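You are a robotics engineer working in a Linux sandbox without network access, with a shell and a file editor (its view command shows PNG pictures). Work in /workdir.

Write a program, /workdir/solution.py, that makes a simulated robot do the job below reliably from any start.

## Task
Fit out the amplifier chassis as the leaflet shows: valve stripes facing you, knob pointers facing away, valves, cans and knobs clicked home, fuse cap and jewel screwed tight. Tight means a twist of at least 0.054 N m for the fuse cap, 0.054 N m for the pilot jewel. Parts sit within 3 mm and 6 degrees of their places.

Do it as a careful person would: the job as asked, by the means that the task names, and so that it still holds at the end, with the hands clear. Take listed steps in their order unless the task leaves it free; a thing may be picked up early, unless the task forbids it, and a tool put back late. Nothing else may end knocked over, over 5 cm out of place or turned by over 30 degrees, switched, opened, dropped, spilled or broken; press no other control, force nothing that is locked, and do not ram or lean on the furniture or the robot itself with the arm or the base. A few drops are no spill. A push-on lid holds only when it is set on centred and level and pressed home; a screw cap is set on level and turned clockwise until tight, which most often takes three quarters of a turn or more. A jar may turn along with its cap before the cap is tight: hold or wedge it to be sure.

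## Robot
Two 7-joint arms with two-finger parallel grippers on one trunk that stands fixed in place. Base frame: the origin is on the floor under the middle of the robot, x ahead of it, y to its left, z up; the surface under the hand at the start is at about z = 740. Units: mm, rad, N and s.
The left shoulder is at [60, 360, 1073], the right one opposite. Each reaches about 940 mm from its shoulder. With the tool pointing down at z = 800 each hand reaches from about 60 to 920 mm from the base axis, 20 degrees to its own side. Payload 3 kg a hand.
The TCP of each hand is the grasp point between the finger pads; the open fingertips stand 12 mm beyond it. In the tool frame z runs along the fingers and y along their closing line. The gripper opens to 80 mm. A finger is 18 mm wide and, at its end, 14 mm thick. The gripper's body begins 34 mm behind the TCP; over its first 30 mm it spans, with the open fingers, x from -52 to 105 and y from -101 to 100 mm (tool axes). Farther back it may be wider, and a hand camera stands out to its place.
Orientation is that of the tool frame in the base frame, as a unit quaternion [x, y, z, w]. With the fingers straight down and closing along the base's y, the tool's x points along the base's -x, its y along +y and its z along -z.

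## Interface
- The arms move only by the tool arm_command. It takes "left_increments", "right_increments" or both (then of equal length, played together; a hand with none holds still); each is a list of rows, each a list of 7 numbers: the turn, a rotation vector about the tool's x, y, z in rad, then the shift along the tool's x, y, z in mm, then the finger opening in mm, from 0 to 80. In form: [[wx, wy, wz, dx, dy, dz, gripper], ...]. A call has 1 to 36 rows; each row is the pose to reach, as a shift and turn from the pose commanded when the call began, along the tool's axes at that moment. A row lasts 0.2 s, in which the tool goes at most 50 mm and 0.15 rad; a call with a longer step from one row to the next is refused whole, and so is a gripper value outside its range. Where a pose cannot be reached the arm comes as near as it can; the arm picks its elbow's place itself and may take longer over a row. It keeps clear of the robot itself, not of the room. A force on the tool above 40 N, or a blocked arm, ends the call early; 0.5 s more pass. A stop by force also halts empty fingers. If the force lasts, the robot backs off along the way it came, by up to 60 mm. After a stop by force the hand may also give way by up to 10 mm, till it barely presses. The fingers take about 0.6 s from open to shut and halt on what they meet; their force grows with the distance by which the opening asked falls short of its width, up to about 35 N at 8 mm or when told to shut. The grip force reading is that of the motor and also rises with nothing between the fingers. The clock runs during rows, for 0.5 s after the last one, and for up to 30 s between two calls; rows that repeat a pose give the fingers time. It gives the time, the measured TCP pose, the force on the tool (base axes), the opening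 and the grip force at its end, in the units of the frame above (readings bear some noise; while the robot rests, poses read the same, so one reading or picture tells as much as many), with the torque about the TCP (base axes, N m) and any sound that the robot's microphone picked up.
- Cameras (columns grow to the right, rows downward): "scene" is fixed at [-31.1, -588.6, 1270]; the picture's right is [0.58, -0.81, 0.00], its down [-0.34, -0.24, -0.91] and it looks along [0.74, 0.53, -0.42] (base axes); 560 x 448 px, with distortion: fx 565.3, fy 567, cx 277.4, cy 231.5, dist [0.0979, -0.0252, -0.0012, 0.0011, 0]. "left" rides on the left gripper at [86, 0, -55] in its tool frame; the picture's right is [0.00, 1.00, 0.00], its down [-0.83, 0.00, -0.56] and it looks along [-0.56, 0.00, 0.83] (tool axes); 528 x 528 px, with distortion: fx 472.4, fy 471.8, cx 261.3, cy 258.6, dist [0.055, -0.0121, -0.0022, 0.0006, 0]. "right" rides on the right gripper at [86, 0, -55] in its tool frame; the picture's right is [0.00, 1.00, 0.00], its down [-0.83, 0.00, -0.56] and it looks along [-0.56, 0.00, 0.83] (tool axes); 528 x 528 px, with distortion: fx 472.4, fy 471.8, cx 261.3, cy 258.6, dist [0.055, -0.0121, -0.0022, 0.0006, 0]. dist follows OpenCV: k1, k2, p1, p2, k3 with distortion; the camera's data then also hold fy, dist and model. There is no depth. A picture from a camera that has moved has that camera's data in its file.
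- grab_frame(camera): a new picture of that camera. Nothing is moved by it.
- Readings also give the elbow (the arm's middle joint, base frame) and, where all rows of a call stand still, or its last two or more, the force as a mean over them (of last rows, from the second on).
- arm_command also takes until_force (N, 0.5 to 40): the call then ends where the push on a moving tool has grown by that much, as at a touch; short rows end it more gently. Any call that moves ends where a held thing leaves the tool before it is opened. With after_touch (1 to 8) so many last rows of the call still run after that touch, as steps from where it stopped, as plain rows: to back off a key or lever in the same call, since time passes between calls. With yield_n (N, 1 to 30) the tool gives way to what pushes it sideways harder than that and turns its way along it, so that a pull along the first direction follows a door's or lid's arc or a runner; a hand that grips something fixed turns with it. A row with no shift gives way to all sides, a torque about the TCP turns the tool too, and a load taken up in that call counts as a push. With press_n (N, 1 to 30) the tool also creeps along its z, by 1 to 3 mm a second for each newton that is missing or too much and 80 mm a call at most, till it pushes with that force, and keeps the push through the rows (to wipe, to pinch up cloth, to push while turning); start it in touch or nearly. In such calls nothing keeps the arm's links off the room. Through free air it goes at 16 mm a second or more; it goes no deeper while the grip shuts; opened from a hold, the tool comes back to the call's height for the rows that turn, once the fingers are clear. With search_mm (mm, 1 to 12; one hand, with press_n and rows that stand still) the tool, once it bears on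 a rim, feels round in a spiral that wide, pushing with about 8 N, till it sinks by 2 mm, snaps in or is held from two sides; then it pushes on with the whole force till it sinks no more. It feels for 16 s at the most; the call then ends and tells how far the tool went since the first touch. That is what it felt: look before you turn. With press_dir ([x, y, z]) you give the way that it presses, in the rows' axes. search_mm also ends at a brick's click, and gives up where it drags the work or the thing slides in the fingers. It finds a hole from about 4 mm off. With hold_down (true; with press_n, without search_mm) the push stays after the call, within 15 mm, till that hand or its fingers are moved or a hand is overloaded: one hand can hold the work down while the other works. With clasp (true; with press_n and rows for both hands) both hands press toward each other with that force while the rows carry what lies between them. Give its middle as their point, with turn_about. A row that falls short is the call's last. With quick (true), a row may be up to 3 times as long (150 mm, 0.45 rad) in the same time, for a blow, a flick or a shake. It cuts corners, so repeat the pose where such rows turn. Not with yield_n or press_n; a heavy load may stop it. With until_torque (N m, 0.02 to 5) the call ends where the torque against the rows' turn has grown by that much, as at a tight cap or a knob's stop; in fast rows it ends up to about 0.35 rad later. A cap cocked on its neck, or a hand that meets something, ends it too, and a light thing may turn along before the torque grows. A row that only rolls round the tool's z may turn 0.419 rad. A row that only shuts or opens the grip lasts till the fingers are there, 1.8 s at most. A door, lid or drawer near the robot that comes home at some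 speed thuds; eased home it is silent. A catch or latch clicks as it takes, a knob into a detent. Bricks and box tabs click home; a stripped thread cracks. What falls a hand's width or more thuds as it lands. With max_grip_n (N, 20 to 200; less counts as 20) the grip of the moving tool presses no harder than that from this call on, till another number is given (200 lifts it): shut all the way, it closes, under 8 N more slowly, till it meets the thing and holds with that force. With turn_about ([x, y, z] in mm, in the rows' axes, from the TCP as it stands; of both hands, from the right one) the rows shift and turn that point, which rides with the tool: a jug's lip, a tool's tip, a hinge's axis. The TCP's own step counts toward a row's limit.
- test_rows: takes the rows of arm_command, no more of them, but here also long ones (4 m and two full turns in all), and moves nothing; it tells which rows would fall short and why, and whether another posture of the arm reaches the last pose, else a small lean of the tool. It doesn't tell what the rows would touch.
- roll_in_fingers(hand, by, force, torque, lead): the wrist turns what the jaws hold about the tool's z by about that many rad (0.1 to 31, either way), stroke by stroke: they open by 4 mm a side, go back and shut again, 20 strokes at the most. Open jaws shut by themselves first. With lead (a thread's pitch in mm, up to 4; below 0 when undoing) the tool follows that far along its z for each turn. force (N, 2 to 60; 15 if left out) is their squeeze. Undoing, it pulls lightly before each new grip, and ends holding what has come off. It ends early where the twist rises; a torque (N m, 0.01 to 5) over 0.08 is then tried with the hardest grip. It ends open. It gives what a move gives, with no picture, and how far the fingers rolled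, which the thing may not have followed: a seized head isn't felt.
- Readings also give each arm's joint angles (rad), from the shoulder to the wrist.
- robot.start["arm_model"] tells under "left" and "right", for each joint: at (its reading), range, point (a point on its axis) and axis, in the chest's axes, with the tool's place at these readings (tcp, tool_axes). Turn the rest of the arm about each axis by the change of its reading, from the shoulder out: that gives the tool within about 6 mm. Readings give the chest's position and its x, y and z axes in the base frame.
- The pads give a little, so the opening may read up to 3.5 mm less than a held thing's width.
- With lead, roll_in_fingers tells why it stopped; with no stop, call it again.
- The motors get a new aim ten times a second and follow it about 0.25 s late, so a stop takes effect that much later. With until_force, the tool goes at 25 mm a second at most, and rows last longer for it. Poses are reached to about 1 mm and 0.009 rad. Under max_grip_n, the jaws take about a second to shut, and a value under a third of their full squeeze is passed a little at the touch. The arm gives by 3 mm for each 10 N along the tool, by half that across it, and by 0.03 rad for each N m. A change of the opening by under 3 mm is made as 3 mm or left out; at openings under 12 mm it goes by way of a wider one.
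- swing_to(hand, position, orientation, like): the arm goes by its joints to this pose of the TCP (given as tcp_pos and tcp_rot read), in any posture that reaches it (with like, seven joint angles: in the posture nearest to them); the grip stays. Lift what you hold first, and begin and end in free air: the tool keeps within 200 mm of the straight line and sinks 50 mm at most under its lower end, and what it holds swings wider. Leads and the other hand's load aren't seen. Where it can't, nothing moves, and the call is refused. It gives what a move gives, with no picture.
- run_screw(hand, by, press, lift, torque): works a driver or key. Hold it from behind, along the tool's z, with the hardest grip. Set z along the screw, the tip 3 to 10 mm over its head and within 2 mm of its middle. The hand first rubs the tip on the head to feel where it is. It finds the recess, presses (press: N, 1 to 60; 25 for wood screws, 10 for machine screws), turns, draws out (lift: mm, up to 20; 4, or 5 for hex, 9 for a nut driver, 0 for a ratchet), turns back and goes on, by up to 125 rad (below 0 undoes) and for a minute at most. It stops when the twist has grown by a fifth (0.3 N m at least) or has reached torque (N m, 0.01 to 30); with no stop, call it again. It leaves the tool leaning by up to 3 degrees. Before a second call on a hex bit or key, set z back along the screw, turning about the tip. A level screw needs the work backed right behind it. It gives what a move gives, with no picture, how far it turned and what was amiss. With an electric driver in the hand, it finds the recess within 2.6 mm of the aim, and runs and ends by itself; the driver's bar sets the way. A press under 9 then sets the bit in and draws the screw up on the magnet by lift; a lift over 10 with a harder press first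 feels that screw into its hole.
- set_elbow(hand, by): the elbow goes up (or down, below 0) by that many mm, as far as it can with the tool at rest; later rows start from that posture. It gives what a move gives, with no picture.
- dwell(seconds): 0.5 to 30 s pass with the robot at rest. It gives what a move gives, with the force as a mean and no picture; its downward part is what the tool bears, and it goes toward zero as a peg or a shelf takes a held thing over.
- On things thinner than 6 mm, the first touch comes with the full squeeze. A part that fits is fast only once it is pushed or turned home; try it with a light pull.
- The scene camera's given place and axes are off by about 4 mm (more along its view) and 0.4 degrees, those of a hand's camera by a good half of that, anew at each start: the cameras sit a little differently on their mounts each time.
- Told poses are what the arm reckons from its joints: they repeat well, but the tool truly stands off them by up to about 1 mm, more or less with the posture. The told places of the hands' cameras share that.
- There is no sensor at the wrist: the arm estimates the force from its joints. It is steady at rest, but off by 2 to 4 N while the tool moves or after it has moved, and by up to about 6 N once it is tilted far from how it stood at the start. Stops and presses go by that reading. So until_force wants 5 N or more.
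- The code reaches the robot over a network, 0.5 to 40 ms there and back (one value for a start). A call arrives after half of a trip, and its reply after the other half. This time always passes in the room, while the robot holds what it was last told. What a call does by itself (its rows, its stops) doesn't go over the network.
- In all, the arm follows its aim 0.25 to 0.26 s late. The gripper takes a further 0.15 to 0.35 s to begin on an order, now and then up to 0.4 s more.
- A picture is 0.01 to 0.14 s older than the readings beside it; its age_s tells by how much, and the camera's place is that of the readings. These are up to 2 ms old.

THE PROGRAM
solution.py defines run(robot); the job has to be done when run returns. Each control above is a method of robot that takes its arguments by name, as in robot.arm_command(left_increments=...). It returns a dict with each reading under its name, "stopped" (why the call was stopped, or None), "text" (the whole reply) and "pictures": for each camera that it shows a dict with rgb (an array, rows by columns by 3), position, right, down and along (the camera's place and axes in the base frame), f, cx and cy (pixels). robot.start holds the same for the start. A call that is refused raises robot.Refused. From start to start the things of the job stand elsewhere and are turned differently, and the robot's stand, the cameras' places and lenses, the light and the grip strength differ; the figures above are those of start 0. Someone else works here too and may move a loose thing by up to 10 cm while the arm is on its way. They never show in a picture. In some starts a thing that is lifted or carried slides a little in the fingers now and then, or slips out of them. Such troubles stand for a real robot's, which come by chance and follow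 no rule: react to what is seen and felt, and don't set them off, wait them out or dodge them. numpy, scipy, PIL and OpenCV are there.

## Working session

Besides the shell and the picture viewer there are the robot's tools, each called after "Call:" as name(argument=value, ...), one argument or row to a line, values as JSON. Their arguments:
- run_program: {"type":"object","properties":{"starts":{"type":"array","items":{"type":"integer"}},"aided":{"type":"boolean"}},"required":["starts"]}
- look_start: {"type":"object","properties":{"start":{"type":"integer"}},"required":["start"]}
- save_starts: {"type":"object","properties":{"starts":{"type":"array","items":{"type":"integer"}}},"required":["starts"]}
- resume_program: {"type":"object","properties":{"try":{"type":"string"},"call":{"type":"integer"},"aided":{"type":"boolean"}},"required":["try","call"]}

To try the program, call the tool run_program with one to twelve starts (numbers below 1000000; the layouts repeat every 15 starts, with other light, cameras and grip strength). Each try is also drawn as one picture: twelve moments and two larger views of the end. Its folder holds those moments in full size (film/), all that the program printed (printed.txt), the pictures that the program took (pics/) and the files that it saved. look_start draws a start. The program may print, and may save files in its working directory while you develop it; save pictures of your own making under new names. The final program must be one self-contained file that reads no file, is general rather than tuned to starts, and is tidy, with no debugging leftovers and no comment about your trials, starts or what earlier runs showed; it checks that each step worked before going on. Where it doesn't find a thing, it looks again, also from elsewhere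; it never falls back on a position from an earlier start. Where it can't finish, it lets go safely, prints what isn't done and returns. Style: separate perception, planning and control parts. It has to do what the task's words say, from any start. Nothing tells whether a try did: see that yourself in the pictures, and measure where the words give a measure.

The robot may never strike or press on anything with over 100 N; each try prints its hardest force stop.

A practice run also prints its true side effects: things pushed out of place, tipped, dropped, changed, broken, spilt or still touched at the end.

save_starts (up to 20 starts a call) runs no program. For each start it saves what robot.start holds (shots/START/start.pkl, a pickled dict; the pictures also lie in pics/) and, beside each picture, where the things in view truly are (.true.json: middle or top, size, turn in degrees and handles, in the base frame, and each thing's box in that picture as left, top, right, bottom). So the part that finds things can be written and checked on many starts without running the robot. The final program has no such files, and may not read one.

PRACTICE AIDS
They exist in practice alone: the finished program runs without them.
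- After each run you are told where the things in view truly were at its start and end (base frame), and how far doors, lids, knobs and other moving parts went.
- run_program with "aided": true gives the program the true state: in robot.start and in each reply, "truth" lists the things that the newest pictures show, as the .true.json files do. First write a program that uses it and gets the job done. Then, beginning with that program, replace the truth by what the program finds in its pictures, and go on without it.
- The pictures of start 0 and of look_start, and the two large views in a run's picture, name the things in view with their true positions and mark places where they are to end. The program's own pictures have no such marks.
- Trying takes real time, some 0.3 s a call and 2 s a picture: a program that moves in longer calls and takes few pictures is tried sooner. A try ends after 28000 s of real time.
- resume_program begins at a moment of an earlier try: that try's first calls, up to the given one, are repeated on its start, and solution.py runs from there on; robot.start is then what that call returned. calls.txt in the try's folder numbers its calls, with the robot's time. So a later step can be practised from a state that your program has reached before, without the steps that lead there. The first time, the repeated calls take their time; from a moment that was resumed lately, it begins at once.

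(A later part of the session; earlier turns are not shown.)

```bash
cd /workdir/dev && cat src/44_moves.py src/50_control.py src/55_bench.py
```

```text
# =============================================================================
# Planning: dragging, setting down and screwing
# =============================================================================

def inset(points, level):
    """How far points lie inside the outline of what has its top at this level."""
    support = min(SUPPORTS, key=lambda solid: abs(origin(solid.pose)[2] + solid.half[2] - level))
    return (support.half[:2] - abs(points - origin(support.pose))[..., :2]).min(-1)


def free_drags(part, obstacles):
    """Moves (along and across its axis) that a part can make on the ground, the shortest first, and their frame."""
    about = frame_along(Z, axis(part.pose), part.middle)
    distances, level, moves = np.arange(0.0, 110.0, 4.0), ground_level(part.middle), []
    for direction in circle(1, np.arange(0, 360, 30)):
        steps = distances[:, None] * (about[:3, :3] @ direction)
        room = clearance(shift(*(steps + 2.5 * Z).T) @ part.pose, part.kind.points, obstacles, 5)
        inside = inset(part.middle + steps, level)
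        free = np.logical_and.accumulate((room > min(room[0], 0) - 1.5) & (inside > min(inside[0], 18) - 1))
        moves += [distances[i] * direction for i in (3, 5, 8, 11, 15, 20, 26) if free[i]]
    return sorted(moves, key=lambda move: length(move * [1, 1.6, 0])), about


def plan_drag(arms, part, obstacles):
    """How to drag a part with the shut fingers to where it can be picked: an arm and tool poses, or None.

    Across its axis the part rolls, and goes half as far as the fingers: so it is moved only a little at a time."""
    moves, about = free_drags(part, obstacles)
    best_cost, best = np.inf, None
    for move in moves:
        cost = length(move) / 25
        if cost > best_cost - 1.5:
            break
        cost += clear_grasps(Part(part.kind, shift(*about[:3, :3] @ move) @ part.pose), obstacles)[2].min(initial=np.inf)
        if cost < best_cost:
            stroke = plan_drag_stroke(arms, part, about, move * min(1, 13 / max(abs(move[1]), 1e-6)), obstacles)
            best_cost, best = (cost, stroke) if stroke else (best_cost, best)
    return best


def plan_drag_stroke(arms, part, about, move, obstacles):
    """The arm that best drags a part by this move, and its poses at the start and at the end; or None."""
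    offset, yaw, lean = grid(np.array([0, -0.25, 0.25]) * part.kind.length, np.arange(0, 360, 15), (0, -20, 20))
    spots = apply(part.pose, part.kind.middle + offset[:, None] * Z) + Z * part.kind.width / 2 - about[:3, 1] * move[1] / 2
    starts = shift(*spots.T) @ turn(Z, yaw) @ turn(Y, lean) @ FLIP @ shift(z=-12)
    travel = about[:3, :3] @ (move * [1, 2, 0])
    room = np.min([hand_room(shift(*travel * done) @ starts, 0, obstacles) for done in np.linspace(0, 1, 5)], 0)
    cost = 12 / np.maximum(room, 0.1) + abs(offset) / 15 + abs(lean) / 20
    best_cost, best, starts, cost = np.inf, None, starts[room > 2], cost[room > 2]
    for arm in arms if len(starts) else ():
        joints, strain = postures(arm, starts, obstacles)
        total = np.where(arm.chain.solve(shift(*travel) @ starts, joints, 10, False)[1], cost + strain, np.inf)
        if total.min() < best_cost:
            best_cost, best = total.min(), (arm, starts[total.argmin()], shift(*travel) @ starts[total.argmin()])
    return best


def resting_poses(part, obstacles):
    """Poses in which the held part could be left in the open, upright if the grip allows it, and their costs."""
    kind, tool = part.kind, inverse(part.grip)
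    upright = angle_between(axis(tool), -Z) < 58
    if upright and len(holder_poses(kind)):
        spots, attitude = origin(holder_poses(kind)), np.eye(4)
        room = np.full(len(spots), 40.0)
    else:
        spots = np.stack(grid(np.arange(-140, 161, 20), np.arange(-340, 341, 20), [MAT_LEVEL]), -1)
        room = cloud_clearance(spots[:, None] + 12 * Z, [solid for solid in obstacles if solid not in (TABLE, MAT)], 110)
        lying = inverse(frame_along(-axis(tool) * [1, 1, 0] + 1e-6 * X, Z, kind.middle))
        attitude = np.eye(4) if upright else shift(z=kind.width / 2) @ lying
    keep = room > (kind.width if upright else kind.length) / 2 + 14
    index, yaw = grid(np.flatnonzero(keep), np.arange(0, 360, 30))
    index = index.astype(int)
    return shift(*spots[index].T) @ turn(Z, yaw) @ attitude, 60 / room[index]


def plan_set_down(arm, arms, obstacles, effort):
    """The pose at which the held part is best left to be picked up again (if effort is given), or None."""
    part = arm.part
    poses, cost = resting_poses(part, obstacles)
    tools = poses @ inverse(part.grip)
    others = [solid for solid in obstacles if solid not in (TABLE, MAT)]
    clear = hand_room(tools, part.kind.width + PLAY, others, floor=8) > 8
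    clear[clear] = clearance(tools[clear], HAND_POINTS, [MAT]) > 1
    if not clear.any():
        return None
    poses, cost = poses[clear], cost[clear] + postures(arm, tools[clear], obstacles)[1]
    best_cost, best = np.inf, None
    for _ in range(8):
        i = cost.argmin()
        if not np.isfinite(cost[i]) or best_cost < 4:
            break
        pick = effort and plan_pick(arms, Part(part.kind, poses[i], marked=part.marked), obstacles, effort)
        total = (pick.cost + 2 * pick.effort if pick else 50) if effort else 0
        if total < best_cost:
            best_cost, best = total, poses[i]
        distances, angles = gap(poses[i], poses)
        cost = np.where((distances < 120) & (angles < 50), np.inf, cost)
    return best


def plan_strokes(arm, seat, obstacles):
    """The tool pose from which a part is screwed in, and by how many degrees it may be turned from there."""
    yaws = np.arange(360.0, 0.0, -5.0)
    tools = seat.pose @ turn(Z, yaws) @ inverse(arm.part.grip)
    room = hand_room(tools, seat.kind.width + 8, obstacles, 8)
    joints, strain = postures(arm, tools, obstacles)
    usable = (room > 3) & np.isfinite(strain)
    for stroke in (120, 90, 60, 30):
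        window = (np.arange(len(yaws))[:, None] + np.arange(stroke // 5 + 1)) % len(yaws)
        smooth = abs(np.diff(joints[window], axis=1)).max((1, 2)) < 0.5
        cost = np.where(usable[window].all(1) & smooth, 8 / np.maximum(room[window].min(1), 1) + strain[window].max(1), np.inf)
        if np.isfinite(cost).any():
            return tools[cost.argmin()], stroke
    return None


# =============================================================================
# Control: one arm
# =============================================================================

class Trouble(Exception):
    """A step did not work out."""


class Lost(Trouble):
    """A part is not where it was thought to be."""


class Arm:
    """One arm with its gripper and camera."""

    MOST_ROWS = 36
    GIVE = 0.32         # mm by which the arm gives way to each newton along the tool

    def __init__(self, robot, side):
        self.robot, self.side, self.reading = robot, side, robot.start
        self.base, self.jaws, self.mount, self.mat_tone = np.eye(4), WIDE_OPEN, CAMERA, None
        self.chain, self.part, self.sounds = None, None, []
        self.reckon_from(np.eye(4))

    def reckon_from(self, place):
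        """Makes this pose the origin of all poses that the arm takes and tells."""
        start = self.robot.start
        self.base = inverse(place) @ self.base
        chest = frame(np.array(start["chest axes"], float).T, start["chest position"])
        self.chain = Chain(start["arm_model"][self.side], self.base @ chest)

    def read(self, name):
        return np.array(self.reading[f"{self.side}_{name}"], float)

    @property
    def pose(self):
        return self.base @ frame(Rotation.from_quat(self.read("tcp_rot")).as_matrix(), self.read("tcp_pos"))

    @property
    def joints(self):
        return self.read("joint angles")

    @property
    def opening(self):
        return float(self.read("opening"))

    @property
    def force(self):
        return self.base[:3, :3] @ self.read("force")

    def command(self, poses, **options):
        """Sends one row for each pose; tells whether all of them ran."""
        for first in range(0, len(poses), self.MOST_ROWS):
            chunk = poses[first:first + self.MOST_ROWS]
            steps = inverse(self.pose) @ chunk
            rows = np.c_[rotation_vector(steps), origin(steps), np.full(len(chunk), self.jaws)]
            self.reading = self.robot.arm_command(**{f"{self.side}_increments": rows.tolist()}, **options)
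            self.sounds += [line for line in self.reading["text"].splitlines() if line.startswith("heard")]
            if self.part and not self.jaws and self.opening < 2.5:
                kind, self.part = self.part.kind, None
                raise Lost(f"the {kind.name} left the {self.side} hand")
            distance, angle = gap(chunk[-1], self.pose)
            if self.reading["stopped"] or distance > 12 or angle > 4:
                return False
        return True

    def follow(self, path, speed=40.0, turn_speed=7.0, **options):
        return self.command(paced(path, speed, turn_speed), **options)

    def move(self, goal, speed=40.0, turn_speed=7.0, **options):
        return self.follow(np.array([self.pose, goal]), speed, turn_speed, **options)

    def reach(self, goal, speed=15.0, within=0.25):
        """Moves to a pose in free air, and trims what is left over."""
        for _ in range(3):
            distance, angle = gap(self.pose, goal)
            if (distance < within and angle < within) or not self.move(goal, speed, 5.0):
                break
        return gap(self.pose, goal)[0] < 2.5

    def feel(self, goal, force, speed=5.0):
        """Moves towards a pose until something is in the way, and tells how far short of it that was."""
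        for _ in range(4):
            before = gap(self.pose, goal)[0]
            if self.move(goal, speed, until_force=force) or before - gap(self.pose, goal)[0] < 1.0:
                break
        return gap(self.pose, goal)[0]

    def stay(self, rows=1, **options):
        return self.command(np.array([self.pose] * rows), **options)

    def set_jaws(self, opening, **options):
        self.jaws = float(min(opening, WIDE_OPEN))
        self.stay(**options)

    def press(self, force, rows=8, **options):
        """Pushes straight down, then takes the load off again; tells how low the tool got."""
        free = self.force[2]
        self.stay(rows, press_n=force, press_dir=(-self.pose[2, :3]).tolist(), **options)
        lowest = self.pose
        self.move(shift(z=self.GIVE * np.clip(self.force[2] - min(free, 2) - 2, 0, force + 4)) @ self.pose, 5)
        return lowest

    def picture(self):
        return self.robot.grab_frame(camera=self.side)["pictures"][self.side]


# =============================================================================
# Control: moving about the bench and looking at it
# =============================================================================

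class Bench:
    """Both arms, and what they know of the things in front of them."""

    PARKS = {"left": shift(380, 560, 1050) @ turn(Y, 180), "right": shift(380, -480, 1050) @ turn(Y, 180)}
    UNEXPLORED = [Solid.box((200, -2000, 0), (2000, 2000, 900)), Solid.box((640, -2000, 0), (2000, 2000, 1030))]
    OVERVIEWS = [(610, 60), (520, -80), (520, 200), (700, 200), (700, -80)]
    SURVEY = {"right": [(-150, -90), (-110, -310), (0, -340), (110, -310)],
              "left": [(-150, 110), (-110, 350), (10, 380), (120, 320)]}

    def __init__(self, robot):
        self.arms = [Arm(robot, side) for side in ("right", "left")]
        self.scene = None

    def other(self, arm):
        return self.arms[arm is self.arms[0]]

    def obstacles(self, arm, *without):
        return (self.scene.obstacles(*without) if self.scene else self.UNEXPLORED) + arm_solids(self.other(arm))

    def travel(self, arm, goals, costs=0.0, obstacles=None):
        """Takes a hand to the best of some poses to which there is a way."""
        obstacles = obstacles or self.obstacles(arm)
        goals = np.reshape(goals, (-1, 4, 4))
        for _ in range(3 if len(goals) else 0):
            joints, effort = postures(arm, goals, obstacles)
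            effort = effort + costs
            ways = (plan_travel(arm, goals[i], joints[i], obstacles) for i in np.argsort(effort)[:min(np.isfinite(effort).sum(), 8)])
            way = next(filter(None, ways), None)
            if way is None:
                break
            path, room = way
            room = ndimage.minimum_filter1d(room, 3)[1:]
            if arm.follow(path, np.clip(1.3 * room, 7, 40), np.clip(0.4 * room, 3, 7)):
                return
            print('travel short', arm.side, np.round(gap(path[-1], arm.pose)), np.round(arm.joints, 2).tolist())  #D
            if arm.reading["stopped"]:
                raise Trouble(f"the {arm.side} arm was stopped on its way")
        raise Trouble(f"the {arm.side} arm has no way to go")

    def park(self, arm):
        place = arm.base @ self.PARKS[arm.side]
        if gap(arm.pose, place)[0] > 70:
            yaws, rises = grid((0, -45, 45, -90, 90), (0, 60))
            self.travel(arm, shift(z=rises) @ place @ turn(Z, yaws), abs(yaws) / 60 + rises / 60)

    def view(self, arm):
        hands = [solid.at(arm.pose) for solid in fingers(arm.opening)]
        other = self.other(arm)
        hands += hand_solids(other.pose, other.opening) + link_solids(other.chain, other.joints)
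        return View(arm.picture(), arm.pose, arm.mount, hands, CHASSIS if self.scene else (), arm.mat_tone)

    def look(self, arm, target, distance, tilt=0.0, azimuth=180.0, roll=None, without=()):
        """A view of a target from about the wished side, in a list that is empty if the arm cannot get there."""
        goals, costs = plan_looks(arm, np.array(target, float), distance, tilt, azimuth, roll, self.obstacles(arm, *without))
        try:
            self.travel(arm, goals, costs)
        except Trouble:
            return []
        return [self.view(arm)]

    def find_chassis(self):
        """Makes the chassis the origin of all poses."""
        for arm, around in itertools.product(self.arms, self.OVERVIEWS):
            self.park(self.other(arm))
            for view in self.look(arm, (*around, TABLE_HEIGHT - TABLE_LEVEL), 450, 20, roll=0):
                chassis = find_chassis(view, around)
                if chassis is not None:
                    for each in self.arms:
                        each.reckon_from(chassis)
                    self.scene = Scene()
                    return
        raise Trouble("the chassis is nowhere to be seen")

    def calibrate(self, arm):
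        """Measures where the arm's camera sits on its hand, and where the chassis stands for this arm."""
        own = 1 if arm.side == "left" else -1
        angles = [(34, 180, 0), (34, 230, 50), (34, 130, -50), (8, 180, 0), (25, 180 - own * 90, -own * 90),
                  (12, 180 - own * 20, 180), (48, 180 - own * 20, -own * 20)]
        views = []
        for distance in (270, 320):
            for angle in angles:
                views += self.look(arm, (30, 20, SOCKET_TOP + 1), distance, *angle)
            found = calibrate(views, np.eye(4))
            if found:
                arm.mount = found[0]
                return arm.reckon_from(found[1])
        raise Trouble(f"the {arm.side} camera could not be calibrated")

    def survey_views(self, arm, tilt=0.0):
        self.park(self.other(arm))
        views = [view for spot in self.SURVEY[arm.side] for view in self.look(arm, (*spot, MAT_LEVEL + 1), 370, tilt)]
        if views and arm.mat_tone is None:
            arm.mat_tone = measure_mat_tone(views)
        for view in views:
            view.mat_tone = arm.mat_tone
        return views

    def explore(self):
        """Finds the chassis, calibrates both arms on it, and finds the parts."""
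        self.find_chassis()
        views = []
        for arm in self.arms:
            self.park(self.other(arm))
            self.calibrate(arm)
            views += self.survey_views(arm)
        self.scene.update(views, survey=True)

    def survey(self, tilt):
        self.scene.update([view for arm in self.arms for view in self.survey_views(arm, tilt)], survey=True)

    def inspect(self, arm, part):
        """Looks closely at a part from two sides, and returns it as it is then found."""
        self.park(self.other(arm))
        along = 90.0 if stands(part.pose) else heading(frame_along(Z, axis(part.pose), part.middle))
        side = along + (90 if part.kind.family == "valve" or stands(part.pose) else 0)
        distance = 140 + 0.4 * part.kind.length
        views = [view for azimuth in (side, side + 180) for view in self.look(arm, part.middle + 6 * Z, distance, 35, azimuth, without=[part])]
        if not views:
            raise Trouble(f"the {part.kind.name} cannot be looked at")
        found = [fresh for fresh in self.scene.update(views) if fresh.kind is part.kind]
        if not found:
            found = self.look_around(arm, part)
        nearest = min(found, key=lambda fresh: length(fresh.middle - part.middle))
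        if length(nearest.middle - part.middle) > 25:
            raise Trouble(f"the {part.kind.name} has been moved")
        nearest.read_mark(views)
        return nearest

    def look_around(self, arm, part):
        """Searches the surroundings of the place where a part was."""
        views = [view for azimuth in (130, 230) for view in self.look(arm, part.middle + 6 * Z, 320, 15, azimuth)]
        found = [fresh for fresh in self.scene.update(views) if fresh.kind is part.kind]
        if not found:
            raise Lost(f"the {part.kind.name} is not where it was")
        return found
```

```bash
cd /workdir/dev && cat src/60_skills.py src/70_task.py
```

```text
# =============================================================================
# Control: handling parts
# =============================================================================

class Hands:
    """The moves by which a part gets from the bench to its seat."""

    FAINT = 0.13            # edges that agree less than this with a picture are not those of the part
    NUDGES = [(0, 0, 0), (1.3, 0, 0), (-1.3, 0, 0), (0, 1.2, 3), (0, -1.2, -3), (2.6, 0, -3), (-2.6, 0, 3)]
    TIGHT = 0.08            # N m

    def __init__(self, bench):
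        self.bench, self.scene = bench, bench.scene

    def take(self, arm, part):
        """Shuts the jaws on a part."""
        arm.set_jaws(0, max_grip_n=200)
        print('take', arm.side, part.kind.name, 'opening', arm.opening)  #D
        if not max(part.kind.width - 7, 2.5) < arm.opening < part.kind.width + 2.5:
            arm.set_jaws(max(arm.opening, part.kind.width) + 8)
            arm.move(arm.pose @ shift(z=-STANDOFF), 12)
            raise Trouble(f"the jaws did not shut on the {part.kind.name}")
        grip = inverse(arm.pose) @ part.pose
        station = apply(inverse(grip), Z * PAD_MIDDLE) * Z
        squared = frame_along(axis(grip) * [1, 0, 1], grip[:3, 0], apply(grip, station) * [1, 0, 1]) @ shift(*-station)
        arm.part, part.grip = part, squared

    def let_go(self, arm, play=PLAY):
        part, arm.part = arm.part, None
        part.pose, part.grip = arm.pose @ part.grip, None
        arm.set_jaws(part.kind.width + play)
        return part

    def check_grip(self, arm):
        """Measures with the hand's own camera how the part lies in the fingers."""
        part, view = arm.part, self.bench.view(arm)
        grip, agreement = fit_in_hand(part.kind, part.grip, view)
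        if agreement < 2 * self.FAINT:
            about = shift(z=PAD_MIDDLE)
            slid = [about @ turn(Y, swing) @ inverse(about) @ part.grip @ shift(z=slide) for swing, slide in zip(*grid((-25, -12, 0, 12, 25), (-12, 0, 12)))]
            other, better = max((fit_in_hand(part.kind, guess, view) for guess in slid), key=lambda fit: fit[1])
            grip, agreement = (other, better) if better > agreement + 0.06 else (grip, agreement)
        print('grip', arm.side, 'agree %.2f' % agreement, 'moved', apply(grip, part.kind.middle) - apply(part.grip, part.kind.middle), '%.1f deg' % angle_between(axis(grip), axis(part.grip)), GRIP(grip))  #D
        if agreement > self.FAINT:
            part.grip = grip
        part.pose = arm.pose @ part.grip
        part.read_mark([view])
        TRUTH(self.bench, part)  #D
        return view

    def pick_up(self, pick):
        arm, part = pick.arm, pick.part
        self.bench.park(self.bench.other(arm))
        arm.set_jaws(pick.opening)
        self.bench.travel(arm, part.pose @ pick.grasp @ shift(z=-STANDOFF))
        view = self.bench.view(arm)
        neighbours = [solid for other in self.scene.loose if other is not part for solid in other.solids()]
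        pose, agreement = track(part.kind, part.pose, view, neighbours)
        colour = colour_score(part.kind, pose[None], [Colours(view)])[0][0]
        print('track agree %.2f colour %.2f' % (agreement, colour), 'moved', apply(pose, part.kind.middle) - part.middle)  #D
        if agreement + 0.5 * colour < 0.25:
            raise Trouble(f"the {part.kind.name} has been moved")
        part.pose = pose
        goal = pose @ pick.grasp
        arm.reach(goal @ shift(z=-STANDOFF + 12), within=0.5)
        short = arm.feel(goal, 9)
        print('descent short %.1f' % short)  #D
        if short > 3.5:
            arm.move(goal @ shift(z=-STANDOFF), 12)
            raise Trouble(f"the fingers met something on their way to the {part.kind.name}")
        self.take(arm, part)
        self.scene.loose.remove(part)
        arm.follow(shift(z=np.array([0, 10, 70])) @ arm.pose, np.array([5, 15]))
        self.check_grip(arm)

    def drag(self, arm, start, end):
        """Presses the shut fingertips on a part and draws it over the ground."""
        self.bench.park(self.bench.other(arm))
        arm.set_jaws(0)
        self.bench.travel(arm, shift(z=22) @ start)
        arm.feel(shift(z=-8) @ start, 5, 4)
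        down = (-arm.pose[2, :3]).tolist()
        arm.stay(3, press_n=5, press_dir=down)
        arm.move(shift(*origin(end) - origin(start)) @ arm.pose, 2, press_n=5, press_dir=down)
        arm.follow(shift(z=np.array([0, 4, 45])) @ arm.pose, np.array([1, 15]))

    def set_down(self, arm, effort=None):
        """Leaves the held part in the open, where it can be picked up in a better grasp."""
        self.bench.park(self.bench.other(arm))
        pose = plan_set_down(arm, self.bench.arms, self.scene.obstacles(), effort)
        if pose is None:
            raise Trouble(f"there is no room to set the {arm.part.kind.name} down")
        self.bench.travel(arm, shift(z=35) @ pose @ inverse(arm.part.grip))
        self.check_grip(arm)
        pose = frame(pose[:3, :3], origin(pose)) if stands(pose) else pose
        goal = pose @ turn(Z, heading(inverse(pose) @ arm.part.pose)) @ inverse(arm.part.grip)
        arm.reach(shift(z=20) @ goal, within=0.5)
        arm.feel(shift(z=-3) @ goal, 6, 3)
        self.scene.loose.append(self.let_go(arm))
        arm.move(arm.pose @ shift(z=-STANDOFF), 12)

    def meet(self, holder, guest, visits):
        """Brings the guest before the held part, for the first of the visits that can be made; returns that one."""
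        opening = holder.part.kind.width + PLAY
        guest.set_jaws(opening)
        for visit in visits[:10]:
            meetings = plan_meetings(holder, guest, visit, STANDOFF, opening, self.scene.obstacles())
            for hold, wait in itertools.islice(meetings, 3):
                try:
                    if max(gap(holder.pose, hold)) > 1:
                        if clearance(hold[None], moving_points(holder), arm_solids(guest), 60)[0] < 50 or gap(holder.pose, guest.pose)[0] < 200:
                            self.bench.park(guest)
                        self.bench.travel(holder, hold)
                    self.bench.travel(guest, wait)
                    return visit
                except Lost:
                    raise
                except Trouble as trouble:
                    print('meet:', trouble)  #D
                    continue
        raise Trouble(f"the hands cannot meet at the {holder.part.kind.name}")

    def hand_over(self, holder, routes):
        """Passes the part to the other hand, unless what that hand sees of it calls for another plan."""
        guest, part = self.bench.other(holder), holder.part
        visits, costs = routes.visits(guest, inverse(part.grip))
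        print('visits', [(GRIP(inverse(v)), round(c, 1)) for v, c in zip(visits[:3], costs)])  #D
        visit = self.meet(holder, guest, visits)
        planned = part.grip
        self.check_grip(holder)
        view = self.bench.view(guest)
        part.pose, agreement = track(part.kind, part.pose, view)
        print('guest', GRIP(inverse(visit)), 'agree %.2f' % agreement, 'moved', part.middle - apply(holder.pose @ part.grip, part.kind.middle))  #D
        part.read_mark([view])
        distance, angle = gap(planned @ shift(*part.kind.middle), part.grip @ shift(*part.kind.middle))
        if distance > 6 or angle > 9:
            return
        if share_part(part.kind, inverse(part.grip), visit[None])[0] < 2:
            return
        goal = part.pose @ visit
        guest.reach(goal @ shift(z=-STANDOFF + 10), within=0.5)
        if guest.feel(goal, 10) > 4:
            guest.move(goal @ shift(z=-STANDOFF), 12)
            raise Trouble(f"the {guest.side} hand met something on its way to the {part.kind.name}")
        self.take(guest, part)
        holder.part = None
        holder.set_jaws(part.kind.width + PLAY)
        holder.move(holder.pose @ shift(z=-STANDOFF), 12)
        guest.stay()
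        self.bench.park(holder)
        self.check_grip(guest)

    def height(self, arm, seat, tool=None):
        """How far the held part stands above its seat."""
        return origin((arm.pose if tool is None else tool) @ arm.part.grip)[2] - origin(seat.pose)[2]

    def aim(self, arm, seat):
        """Measures the grip anew above a seat, and returns the tool pose that puts the part on it."""
        view = self.check_grip(arm)
        fix = locate_camera(view, arm.part.solids() + self.scene.installed())  #D
        print('camera fix', None if fix is None else apply(fix, origin(seat.pose)) - origin(seat.pose))  #D
        if seat.kind in MARKED:
            goal = seat.pose @ inverse(arm.part.grip)
        else:
            goal = seat.pose @ turn(Z, heading(inverse(seat.pose) @ arm.part.pose)) @ inverse(arm.part.grip)
        room = hand_room(goal[None], seat.kind.width + 6, self.scene.around(seat))[0]
        if room < 0 or not is_final(seat.kind, inverse(arm.part.grip)[None])[0] or (seat.kind in MARKED and not arm.part.marked):
            arm.move(shift(z=40) @ arm.pose, 12)
            raise Trouble(f"the {seat.kind.name} has slid in the fingers")
        return goal

    def enter(self, arm, seat, tool):
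        """Lowers the part until it rests in its seat, trying a little to each side if it does not go in."""
        self.bench.park(self.bench.other(arm))
        self.bench.travel(arm, shift(z=seat.entry + 12) @ tool)
        for x, y, yaw in self.NUDGES:
            goal = seat.pose @ shift(x, y) @ turn(Z, yaw) @ inverse(seat.pose) @ self.aim(arm, seat)
            arm.reach(shift(z=seat.entry + 4) @ goal, 6)
            arm.feel(shift(z=-1.5) @ goal, 7, 3)
            print('touch at %.1f' % self.height(arm, seat), 'nudge', x, y, yaw, arm.force)  #D
            if seat.kind is FUSE and self.height(arm, seat) > seat.catch:
                arm.press(8, 4, search_mm=3)
            if self.height(arm, seat) < seat.catch:
                return
            arm.move(shift(z=seat.entry + 8 - self.height(arm, seat)) @ arm.pose, 6)
        raise Trouble(f"the {seat} does not go in")

    def push_home(self, arm, seat):
        arm.sounds.clear()
        for force in (seat.push, 30):
            lowest = arm.press(force)
            print('pressed to %.1f' % self.height(arm, seat, lowest), 'now %.1f' % self.height(arm, seat), arm.sounds, arm.force)  #D
            if arm.sounds or (seat.kind is FUSE and self.height(arm, seat) < 2):
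                return
        arm.move(shift(z=seat.entry + 12 - self.height(arm, seat)) @ arm.pose, 6)
        raise Trouble(f"the {seat} did not click")

    def screw_home(self, arm, seat, stroke):
        """Turns the part clockwise, stroke by stroke, until it has twice held against the fingers' twist."""
        part, held = arm.part, 0
        about = frame_along(Z, X, origin(arm.pose @ part.grip))
        start = inverse(about) @ arm.pose
        angles = np.linspace(0, -stroke, stroke // 10 + 1)
        arm.set_jaws(0, max_grip_n=24)
        for turned in range(0, 1440, stroke):
            sunk = np.minimum((turned - angles) / 360, 2) * THREAD_PITCH
            arc = about @ turn(Z, angles) @ shift(z=-sunk) @ start
            arm.follow(arc, turn_speed=10)
            twist = arm.read("wrist_torque")[2]
            arm.part = None
            arm.set_jaws(part.kind.width + 8)
            twist -= arm.read("wrist_torque")[2]
            print('stroke', turned + stroke, 'twist %.3f' % twist, arm.force, arm.sounds)  #D
            held = held + 1 if twist > self.TIGHT else 0
            if held >= 2 and turned >= 720:
                return
            arm.follow(about @ turn(Z, angles[::-1]) @ shift(z=-sunk[-1]) @ start, turn_speed=15)
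            arm.set_jaws(0)
            arm.part = part
            if turned > 1000: break  #D
        arm.part = None  #D
        arm.set_jaws(part.kind.width + 8)  #D

    def install(self, arm, seat):
        """Puts the held part on its seat, makes it fast, and checks it with the hand clear."""
        part, obstacles = arm.part, self.scene.around(seat)
        if seat.push:
            self.enter(arm, seat, seat_tools(arm, seat, part.grip, obstacles)[0][0])
            self.push_home(arm, seat)
            self.let_go(arm, 7)
        else:
            strokes = plan_strokes(arm, seat, obstacles)
            if strokes is None:
                raise Trouble(f"the {arm.side} hand has no room to screw the {seat}")
            self.enter(arm, seat, strokes[0])
            self.screw_home(arm, seat, strokes[1])
        arm.follow(shift(z=np.array([0, 20, 50])) @ arm.pose, np.array([6, 15]))
        view = self.bench.view(arm)
        part.grip = None
        part.pose, agreement = track(part.kind, seat.pose, view, self.scene.installed())
        part.read_mark([view])
        print('SEATED', seat, 'agree %.2f' % agreement, 'off', origin(inverse(seat.pose) @ part.pose), 'tilt %.1f yaw %.1f' % (angle_between(axis(part.pose), Z), heading(inverse(seat.pose) @ part.pose)))  #D
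        TRUTH(self.bench, part)  #D
        self.scene.fitted[seat] = Part(part.kind, seat.pose)


# =============================================================================
# The job
# =============================================================================

class Job:
    """Fits one part after the other, and gets over what goes wrong on the way."""

    MOST_STEPS = 24

    def __init__(self, bench):
        self.bench, self.scene, self.hands = bench, bench.scene, Hands(bench)
        self.failed_grasps, self.surveys = [], 0

    @property
    def holder(self):
        return next((arm for arm in self.bench.arms if arm.part), None)

    def plan_pick(self, part, routes):
        return plan_pick(self.bench.arms, part, self.scene.obstacles(part), routes.effort, self.failed_grasps)

    def fetch(self, routes):
        """Picks up the handiest part for a seat, or drags one to where that can be done."""
        parts = [part for part in self.scene.loose if part.kind is routes.kind]
        if not parts:
            self.surveys += 1
            return self.bench.survey(15 * (self.surveys % 3))
        picks = [pick for pick in (self.plan_pick(part, routes) for part in parts) if pick]
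        pick = min(picks, key=lambda pick: pick.cost, default=None)
        part = pick.part if pick else parts[0]
        arm = pick.arm if pick else min(self.bench.arms, key=lambda arm: length(arm.chain.points[0] - part.middle))
        part = self.bench.inspect(arm, part)
        TRUTH(self.bench, part)  #D
        pick = self.plan_pick(part, routes)
        print('PICK', pick and (pick.arm.side, GRIP(inverse(pick.grasp)), pick.opening, 'cost %.1f effort %.1f' % (pick.cost, pick.effort)))  #D
        if pick is None or pick.cost - 1.2 * pick.effort > 9:
            drag = plan_drag(self.bench.arms, part, self.scene.obstacles(part))
            print('DRAG', drag and (drag[0].side, origin(drag[1]), origin(drag[2])))  #D
            if drag:
                self.hands.drag(*drag)
                part.pose = shift(*0.7 * (origin(drag[2]) - origin(drag[1]))) @ part.pose
                return
        if pick is None:
            raise Trouble(f"the {part.kind.name} cannot be got at")
        self.failed_grasps.append(part.pose @ pick.grasp)
        self.hands.pick_up(pick)
        self.failed_grasps.pop()

    def step(self, seat, routes):
        """Does what brings a part nearer to its seat."""
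        arm = self.holder
        if arm is None:
            self.fetch(routes)
        elif (arm.part.marked or seat.kind not in MARKED) and fits(arm, seat, arm.part.grip, self.scene.around(seat)):
            self.hands.install(arm, seat)
        elif routes.by_hand:
            self.hands.hand_over(arm, routes)
        else:
            self.hands.set_down(arm, routes.effort)

    def fit(self, seat):
        """Tells whether the seat got its part."""
        print('=====', seat)  #D
        routes = Routes(self.bench.arms, seat, self.scene.around(seat))
        for _ in range(self.MOST_STEPS):
            try:
                self.step(seat, routes)
            except Trouble as trouble:
                print(f"{seat}: {trouble}")
            if seat in self.scene.fitted:
                return True
        return False

    def finish(self):
        """Puts down what is still held, and takes both hands away."""
        for arm in self.bench.arms:
            try:
                if arm.part:
                    self.hands.set_down(arm)
                self.bench.park(arm)
            except Trouble as trouble:
                print(trouble)


def run(robot):
    bench = Bench(robot)
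    try:
        bench.explore()
    except Trouble as trouble:
        print(f"Nothing was fitted: {trouble}.")
        return
    job = Job(bench)
    SHOW(bench)  #D
    for seat in SEATS:
        if not job.fit(seat):
            GIVE_UP(job, seat); continue  #D
            break
    job.finish()
    missing = [str(seat) for seat in SEATS if seat not in bench.scene.fitted]
    print("Not done: " + ", ".join(missing) if missing else "All parts are fitted.")
```

```bash
cd /workdir && cat dev/rv.py dev/rec.py dev/calls.py dev/t_plan.py dev/t_press.py dev/t_touch.py; ls runs/011_start0 runs/011_start0/film | head -40
```

```text
from ds import *
import json,functools
class Shot:
    def __init__(s,d,meta,pic,truth): s.__dict__.update(meta); s.dir=d; s.pic=pic; s.truth=truth or []
    def view(s):
        p=dict(s.pic); p['rgb']=cv2.imread(s.file)[:,:,::-1].copy()
        hands=[f.at(s.tool) for f in fingers(s.opening)]+hand_solids(*s.other)
        return View(p,s.tool,s.mount,hands,CHASSIS,s.mat_tone)
    def true(s,name,near):
        T=[t for t in s.truth if t['name']==name]
        if not T: return None
        t=dict(min(T,key=lambda t:length(apply(s.base,np.array(t['centre'],float))-near))); t['c']=apply(s.base,np.array(t['centre'],float)); return t
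@functools.cache
def run_shots(d):
    d=d if d.startswith('/') else '/workdir/runs/'+d; out={}; last=None
    files=[f for f in sorted(glob.glob(d+'/pics/*.png'),key=lambda f:int(os.path.basename(f).split('_')[0])) if not os.path.basename(f).startswith('000_')]
    for name,kw,r in records(d):
        if name=='grab_frame': last=r
        if name=='view': out[r['n']]=Shot(d,r,last['pictures'][r['side']],last.get('truth')); out[r['n']].file=files[len(out)-1]; assert r['side'] in out[r['n']].file
    return out
def draw(v,kind,pose,size=528,col=(0,255,0),mark=True):
    im=(255*(np.clip(v.rgb,0,255)/255)**0.75).astype(np.uint8).copy()
    if pose is not None:
        P=apply(pose,contour(kind,apply(inverse(pose),v.eye))[0])
        for u in v.project(P)[v.shows(P)]: cv2.circle(im,(int(u[0]+.5),int(u[1]+.5)),1,col,-1)
        if mark:
            u=v.project(apply(pose,np.array([17,0,12.]) if kind.family=='valve' else np.array([13,0,18.]))); cv2.circle(im,(int(u[0]),int(u[1])),4,(255,0,255),1)
    return cv2.resize(im,(size,size),interpolation=cv2.INTER_AREA)
def label(im,t): cv2.putText(im,str(t),(4,14),0,0.45,(255,255,0),1); return im
if __name__=='__main__':
    import sys
    size=int(sys.argv[1]); cols=int(sys.argv[2]); ims=[]
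    for a in sys.argv[3:]:
        if 'start' in a: S=run_shots(a); continue
        s=S[int(a)]; v=s.view(); k=p=None
        if s.held: k=KN[s.held[0][1]]; p=s.held[0][3]@s.held[0][2]
        ims.append(label(draw(v,k,p,size),f'{a} {s.side}'))
    save('/workdir/tmp/m.png',tile(ims,cols))
import pickle,glob,cv2,numpy as np,os,re
np.set_printoptions(precision=2,suppress=True,linewidth=200)
def records(d):
    out=[];f=open(d+'/rec.pkl','rb')
    while True:
        try: out.append(pickle.load(f))
        except Exception: return out
def shots(d,load=True):
    """every grabbed picture: dict(pic, cam, reading, truth, file)"""
    files=[f for f in sorted(glob.glob(d+'/pics/*.png'),key=lambda f:int(os.path.basename(f).split('_')[0])) if not os.path.basename(f).startswith('000_')]
    out=[];last=None;n=0
    for name,kw,r in records(d):
        if 'refused' in r: continue
        if name!='start': n+=1
        if name=='grab_frame':
            c=kw['camera']; f=files[len(out)]; assert c in f,(f,c)
            p=dict(r['pictures'][c])
            if load: p['rgb']=cv2.imread(f)[:,:,::-1].copy()
            out.append(dict(pic=p,cam=c,reading=last,truth=r.get('truth'),file=f,n=n))
        elif 'clock' in r: last=r
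    return out
def tcp(r,side):
    from scipy.spatial.transform import Rotation
    T=np.eye(4);T[:3,:3]=Rotation.from_quat(r[side+'_tcp_rot']).as_matrix();T[:3,3]=r[side+'_tcp_pos'];return T
def told(p):
    R=np.c_[p['right'],p['down'],p['along']];u,_,v=np.linalg.svd(R);T=np.eye(4);T[:3,:3]=u@v;T[:3,3]=p['position'];return T
def save(f,rgb): cv2.imwrite(f,np.ascontiguousarray(np.clip(rgb,0,255).astype(np.uint8)[:,:,::-1]))
def tile(ims,cols):
    H=max(i.shape[0] for i in ims);W=max(i.shape[1] for i in ims)
    ims=[cv2.copyMakeBorder(np.clip(i,0,255).astype(np.uint8),0,H-i.shape[0],0,W-i.shape[1],0) for i in ims]
    while len(ims)%cols: ims.append(np.zeros_like(ims[0]))
    return np.vstack([np.hstack(ims[i:i+cols]) for i in range(0,len(ims),cols)])
from rec import *
import sys
from scipy.spatial.transform import Rotation
R=[r for r in records('/workdir/runs/'+sys.argv[1]) if 'refused' not in r[2]]
for a in sys.argv[2:]:
  lo,hi=map(int,a.split('-'))
  for n in range(lo,hi+1):
    name,kw,r=R[n]
    if name!='arm_command': print(n,name); continue
    side='left' if 'left_increments' in kw else 'right'; rows=kw[side+'_increments']
    print(n,'%.1f'%r['clock'],side[0],len(rows),np.round(rows[-1],2).tolist(),{k:v for k,v in kw.items() if 'incr' not in k and k!='press_dir'},'->',r[side+'_tcp_pos'],'F',r[side+'_force'],'T',r[side+'_wrist_torque'],'op',r[side+'_opening'],(r['stopped'] or '')[:25],[l for l in r['text'].split('\n') if l.startswith(('heard','the '))] or '')
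  print()
from ds import *
import sys,time,types
def world(st):
    d=pickle.load(open(f'/workdir/tmp/set{st}.pkl','rb')); r=types.SimpleNamespace(start=records(f'/workdir/runs/008_start{st}')[0][2])
    arms=[Arm(r,s) for s in ('left','right')]
    for a in arms: a.reckon_from(d[a.side]['C'])
    sc=Scene(); sc.loose=[Part(KN[n],p) for n,p,*_ in pickle.load(open(f'../tmp/det{st}.pkl','rb'))]; sc.clutter=pickle.load(open(f'../tmp/clut{st}.pkl','rb'))
    return arms,sc
def desc(g):
    a=axis(g); pitch=angle_between(a,-Z); return 's%.0f p%.0f'%(apply(g,Z*3)[2],pitch*np.sign(-g[2,0]+1e-6))
if __name__=='__main__':
  for st in map(int,sys.argv[1:]):
    arms,sc=world(st); C,V,T=dataset(st); out=[]; t0=time.time()
    for p in sc.loose: p.read_mark([v for v in V if v.shows(p.middle[None])[0]]) if p.kind in MARKED else 0
    for seat in SEATS:
        R=Routes(arms,seat,sc.around(seat)); parts=[p for p in sc.loose if p.kind is seat.kind]
        us=''.join(s[0].upper() for s,u in R.usable.items() if u.any())
        if not parts: out.append('none:'+seat.kind.name); sc.fitted[seat]=Part(seat.kind,seat.pose); continue
        picks=[plan_pick(arms,p,sc.obstacles(p),R.effort) for p in parts]
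        b=min([p for p in picks if p],key=lambda p:p.cost,default=None)
        if b is None: p=parts[0]; out.append('**%s %s NO(%d)**'%(seat.kind.name[:7],p.middle[:2].round(),len(clear_grasps(p,sc.obstacles(p))[0])))
        else:
            p=b.part; e=R.effort(b.arm,[a for a in arms if a is not b.arm][0],p,b.grasp)
            out.append('%s[%s] %s%s e%.1f c%.1f'%(seat.kind.name.split()[-1][:1]+seat.kind.name[:2],us,b.arm.side[0],(' '+str(p.middle[:2].astype(int))+desc(b.grasp)+' o%d'%(b.opening-p.kind.width)) if b.cost-1.2*e>3.5 else '',e,b.cost-1.2*e))
        sc.loose.remove(p); sc.fitted[seat]=Part(seat.kind,seat.pose)
    print(st,'%.0fs'%(time.time()-t0),' | '.join(out),flush=True)
from rec import *
import sys,re,glob
for d in sorted(glob.glob('/workdir/runs/'+sys.argv[1]+'*')):
    R=[r for r in records(d) if 'refused' not in r[2]]; L=open(d+'/log.txt').read().split('\n'); g=m=seat=''; c={}
    for l in L:
        if '=====' in l: seat=l.split('=====')[1].split()[0][:5]+l.split(' at ')[1].replace(' ','')
        if ' grip ' in l: g=l.split('deg ')[1]
        if 'true yaw' in l: m=l.split('true yaw')[1].split()[0]
        if 'pressed to' in l and seat[:2] in 'po re pr'.split() and seat[:3]!='poi':
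            c[seat]=c.get(seat,0)+1
            if c[seat]>4 and 'snap' not in l: continue
            n=int(l.split()[0][1:]); name,kw,r=R[n-1]; side='left' if 'left_increments' in kw else 'right'; p=R[n-2][2]
            q=lambda r:np.degrees(np.arctan2(*tcp(r,side)[:2,1]))
            print(d[-2:],n,seat,side[0],g,'ty',m,kw.get('press_n'),'to',l.split('pressed to')[1].split()[0],'*' if 'snap' in l else '','F',r[side+'_force'],'T',r[side+'_wrist_torque'],'op',r[side+'_opening'],'dyaw %.1f'%(q(p)-q(r)),'dxy',np.subtract(r[side+'_tcp_pos'],p[side+'_tcp_pos'])[:2])
import re,sys,glob
for d in sys.argv[1:]:
  for f in sorted(glob.glob(f'/workdir/runs/{d}*/log.txt')):
    L=open(f).read().split('\n'); seat=''; out=[]
    for i,l in enumerate(L):
        if '=====' in l: seat=l.split('=====')[1].split()[0][:5]+l.split(' at ')[1].replace(' ','')
        if 'touch at' in l:
            m=[x for x in L[max(i-6,0):i] if 'mine' in x]; g=[x for x in L[max(i-7,0):i] if 'grip ' in x]
            if not m: continue
            e=re.search(r'mk (\S+) \| err (\[.*?\]) true yaw (\S+) tilt (\S+)',m[-1])
            nxt=[re.search(r'pressed to (\S+)',x).group(1)+('*' if 'snap' in x or 'click' in x else '') for x in L[i+1:i+6] if 'pressed to' in x]
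            t=re.search(r'touch at (\S+) nudge (\S+ \S+ \S+)',l)
            if e: print(f.split('/')[-2][9:],l.split()[0][1:],seat,g[-1].split('deg ')[1] if g else '','mk',e.group(1),'ty',e.group(3),'tt',e.group(4),'e',re.sub(' +',' ',e.group(2)),'n',t.group(2),'->',t.group(1),*nxt)
runs/011_start0:
calls.txt
film
film.png
log.txt
pics
printed.txt
rec.pkl
solution.py

runs/011_start0/film:
00_0s.png
01_51s.png
02_124s.png
03_244s.png
04_383s.png
05_600s.png
06_838s.png
07_1149s.png
08_1416s.png
09_1740s.png
10_2040s.png
11_2425s.png
```

View /workdir/start0/pics/000_scene.png

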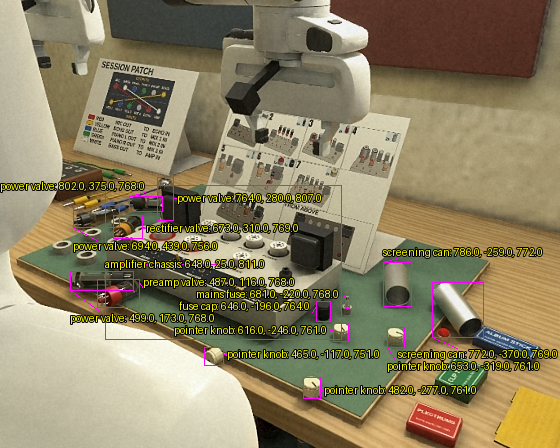

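```bash
cd /workdir/runs && cat 011_start9/printed.txt | tail -30; grep -n "=====\|GAVE\|SEATED" 011_start9/log.txt | cut -c1-150; wc -l 011_start*/log.txt
```

```text
GAVE UP power valve at (62, 28)
GAVE UP power valve at (62, -84)
GAVE UP preamp valve at (-10, 140)
GAVE UP preamp valve at (-10, 60)
GAVE UP screening can at (-10, 60)
GAVE UP pilot jewel at (-72, -150)
GAVE UP fuse cap at (-10, -150)
GAVE UP pointer knob at (-72, 155)
4:[48 76] ===== power valve at (62, 84)
29:[94 191] SEATED power valve at (62, 84) agree 0.52 off [-0.4 -0.4  0.5] tilt 0.4 yaw -0.4
31:[94 191] ===== power valve at (62, 28)
227:[415 658] GAVE UP power valve at (62, 28)
229:[416 662] ===== power valve at (62, -28)
290:[514 876] SEATED power valve at (62, -28) agree 0.55 off [-0.1 -0.1  0.6] tilt 0.7 yaw -0.2
292:[514 876] ===== power valve at (62, -84)
426:[747 1250] GAVE UP power valve at (62, -84)
428:[747 1250] ===== rectifier valve at (-10, -56)
454:[792 1330] SEATED rectifier valve at (-10, -56) agree 0.49 off [-0.4 -0.2  0.4] tilt 0.4 yaw -0.7
456:[792 1330] ===== preamp valve at (-10, 140)
512:[832 1394] GAVE UP preamp valve at (-10, 140)
515:[841 1414] ===== preamp valve at (-10, 60)
706:[889 1529] GAVE UP preamp valve at (-10, 60)
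709:[896 1542] ===== screening can at (-10, 140)
738:[951 1647] SEATED screening can at (-10, 140) agree 0.57 off [-0.4  1.   0.5] tilt 0.2 yaw -0.0
740:[951 1647] ===== screening can at (-10, 60)
1484:[989 1930] GAVE UP screening can at (-10, 60)
1487:[998 1952] ===== mains fuse at (-10, -150)
1500:[1024 1999] SEATED mains fuse at (-10, -150) agree 0.56 off [-1.  -0.5 -0.6] tilt 0.1 yaw 0.0
1502:[1024 1999] ===== pilot jewel at (-72, -150)
1533:[1039 2030] GAVE UP pilot jewel at (-72, -150)
1536:[1049 2047] ===== fuse cap at (-10, -150)
1567:[1063 2072] GAVE UP fuse cap at (-10, -150)
1570:[1073 2091] ===== pointer knob at (-72, 155)
1608:[1110 2162] GAVE UP pointer knob at (-72, 155)
1611:[1120 2189] ===== pointer knob at (-72, 97)
1625:[1148 2237] SEATED pointer knob at (-72, 97) agree 0.48 off [0.1 0.2 0. ] tilt 1.4 yaw -2.9
1627:[1148 2237] ===== pointer knob at (-72, 39)
1641:[1173 2279] SEATED pointer knob at (-72, 39) agree 0.44 off [-0.3  0.1  0. ] tilt 0.2 yaw -2.6
1643:[1173 2279] ===== pointer knob at (-72, -19)
1657:[1199 2324] SEATED pointer knob at (-72, -19) agree 0.43 off [-0.1  0.3  0. ] tilt 0.4 yaw 2.4
   984 011_start0/log.txt
   872 011_start5/log.txt
  1660 011_start9/log.txt
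  3516 total
```

```bash
cd /workdir/dev && OMP_NUM_THREADS=1 python3 t_press.py 011 | cut -c1-170
```

```text
t0 92 power(62,84) r s88 p-2 r0 ty -90.0 25 to -0.7 * F [-0.2, -2.4, 24.4] T [-0.03, 0.17, 0.08] op 31.9 dyaw -0.1 dxy [0.4 0.4]
t0 184 power(62,28) r s95 p-1 r-29 ty -92.0 25 to 5.7  F [-2.1, -2.4, 24.7] T [-0.01, 0.33, 0.42] op 30.4 dyaw 0.7 dxy [0.6 0.2]
t0 186 power(62,28) r s95 p-1 r-29 ty -92.0 30 to 5.4  F [-2.5, -2.3, 29.5] T [-0.04, 0.34, 0.46] op 30.4 dyaw -0.1 dxy [0.3 0.4]
t0 196 power(62,28) r s94 p-1 r-28 ty -92.0 25 to 9.3  F [-4.7, -3.6, 24.5] T [0.01, 0.3, 0.28] op 30.4 dyaw 0.4 dxy [0.2 0.1]
t0 198 power(62,28) r s94 p-1 r-28 ty -92.0 30 to 5.7  F [-3.8, -2.3, 28.3] T [-0.33, 0.11, 0.46] op 30.4 dyaw 0.5 dxy [1.  0.3]
t0 312 power(62,-28) l s88 p-1 r32 ty -89.0 25 to 5.9  F [-1.9, 3.5, 23.6] T [0.21, 0.34, -0.18] op 31.5 dyaw -0.5 dxy [1. 0.]
t0 314 power(62,-28) l s88 p-1 r32 ty -89.0 30 to 4.0  F [-2.1, 3.7, 28.5] T [0.22, 0.45, -0.22] op 31.5 dyaw 0.1 dxy [ 0.3 -0.2]
t0 338 power(62,-28) l s88 p-3 r32 ty -89.0 25 to 5.9  F [-2.7, 1.6, 22.7] T [0.46, 0.55, -0.06] op 31.5 dyaw -0.5 dxy [ 0.5 -0.3]
t0 340 power(62,-28) l s88 p-3 r32 ty -89.0 30 to 4.4  F [-2.0, 3.3, 28.7] T [0.38, 0.84, -0.18] op 31.5 dyaw 0.1 dxy [0.4 0.1]
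t0 450 power(62,-28) l s87 p-5 r32 ty -86.0 30 to -1.3 * F [-0.5, 0.4, 23.3] T [-0.01, 0.54, 0.39] op 31.9 dyaw 0.1 dxy [ 0.7 -0.3]
t0 501 power(62,-84) l s90 p-2 r-30 ty -91.0 25 to 8.7  F [0.3, 3.1, 23.8] T [-0.11, 0.2, 0.26] op 30.8 dyaw 0.5 dxy [ 1.  -1.1]
t0 503 power(62,-84) l s90 p-2 r-30 ty -91.0 30 to 8.5  F [-0.7, 2.8, 29.3] T [-0.13, 0.28, 0.23] op 30.8 dyaw -0.1 dxy [ 0.4 -0.5]
t0 513 power(62,-84) l s90 p-3 r-31 ty -93.0 25 to 7.6  F [-0.8, -0.2, 24.1] T [0.02, 0.46, 0.29] op 30.8 dyaw 0.4 dxy [ 1.3 -1.6]
t0 515 power(62,-84) l s90 p-3 r-31 ty -93.0 30 to 4.5  F [-1.0, -0.2, 30.4] T [-0.06, 0.42, 0.54] op 30.8 dyaw 0.1 dxy [ 0.7 -0.5]
t0 756 recti(-10,-56) r s71 p-1 r34 ty -89.0 25 to 6.0  F [-2.6, -0.8, 23.7] T [0.05, 0.25, -0.37] op 31.5 dyaw -0.6 dxy [0.9 0.8]
t0 758 recti(-10,-56) r s71 p-1 r34 ty -89.0 30 to 4.1  F [-2.1, -0.5, 29.5] T [0.01, 0.5, -0.29] op 31.5 dyaw 0.1 dxy [1.2 0.5]
t0 797 recti(-10,-56) r s71 p-3 r35 ty -85.0 25 to 5.4  F [-1.7, -3.4, 23.3] T [-0.3, 0.19, 0.18] op 31.5 dyaw 0.1 dxy [2.  0.5]
t0 799 recti(-10,-56) r s71 p-3 r35 ty -85.0 30 to -1.0 * F [-3.0, -4.8, 29.1] T [0.03, 0.12, 0.2] op 31.5 dyaw -0.0 dxy [-0.1  0. ]
t0 1469 pream(-10,60) l s62 p-1 r1 ty -90.0 25 to -0.1 * F [-4.9, 5.9, 23.3] T [0.27, 0.12, 0.16] op 28.5 dyaw 0.1 dxy [-0.2 -0.9]
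t5 422 power(62,28) r s91 p4 r-24 ty -91.0 25 to 7.6  F [-5.0, -0.5, 23.2] T [-0.36, 0.16, -0.36] op 30.2 dyaw 0.0 dxy [0.6 1. ]
t5 424 power(62,28) r s91 p4 r-24 ty -91.0 30 to 5.0  F [-5.9, -0.1, 29.2] T [-0.44, 0.08, -0.39] op 30.2 dyaw -0.2 dxy [0.5 0.9]
t5 659 power(62,-28) r s91 p-1 r-3 ty -85.0 25 to -0.4 * F [-6.1, -1.8, 24.5] T [-0.45, 0.0, 0.11] op 31.9 dyaw 0.0 dxy [0.8 0.6]
t5 711 power(62,-84) l s91 p-1 r-31 ty -91.0 25 to 4.8  F [0.3, 1.4, 24.5] T [0.01, 0.32, 0.24] op 31.1 dyaw 0.6 dxy [ 0.7 -0.1]
t5 713 power(62,-84) l s91 p-1 r-31 ty -91.0 30 to 4.5  F [-0.7, 1.9, 30.4] T [0.07, 0.26, 0.29] op 31.1 dyaw 0.0 dxy [ 1.  -0.4]
t5 880 recti(-10,-56) l s71 p0 r1 ty -89.0 25 to 0.3 * F [-5.2, 7.0, 25.1] T [0.09, 0.33, -0.12] op 31.9 dyaw -0.0 dxy [-0.2  0.3]
t5 1030 pream(-10,140) l s64 p-1 r17 ty -90.0 25 to -0.6 * F [-4.9, 4.7, 25.2] T [0.14, 0.05, -0.04] op 28.0 dyaw 0.2 dxy [1. 0.]
t5 1161 pream(-10,60) r s63 p-0 r-1 ty -90.0 25 to -0.4 * F [-5.6, -5.2, 24.5] T [-0.4, -0.15, -0.04] op 28.6 dyaw -0.1 dxy [0.4 0.2]
t9 91 power(62,84) l s90 p-2 r11 ty -90.0 25 to -1.3 * F [-3.4, -0.1, 26.8] T [0.49, 0.44, -0.06] op 31.7 dyaw -0.1 dxy [1.5 0.5]
t9 511 power(62,-28) r s88 p4 r-0 ty -89.0 25 to -0.5 * F [-3.1, -5.7, 25.2] T [-0.18, 0.18, 0.17] op 31.9 dyaw -0.1 dxy [-0.1  0.4]
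t9 789 recti(-10,-56) r s73 p-1 r12 ty -89.0 25 to -0.1 * F [-2.1, -3.1, 25.8] T [-0.36, 0.02, 0.06] op 31.7 dyaw -0.0 dxy [-0.1  0.5]
```

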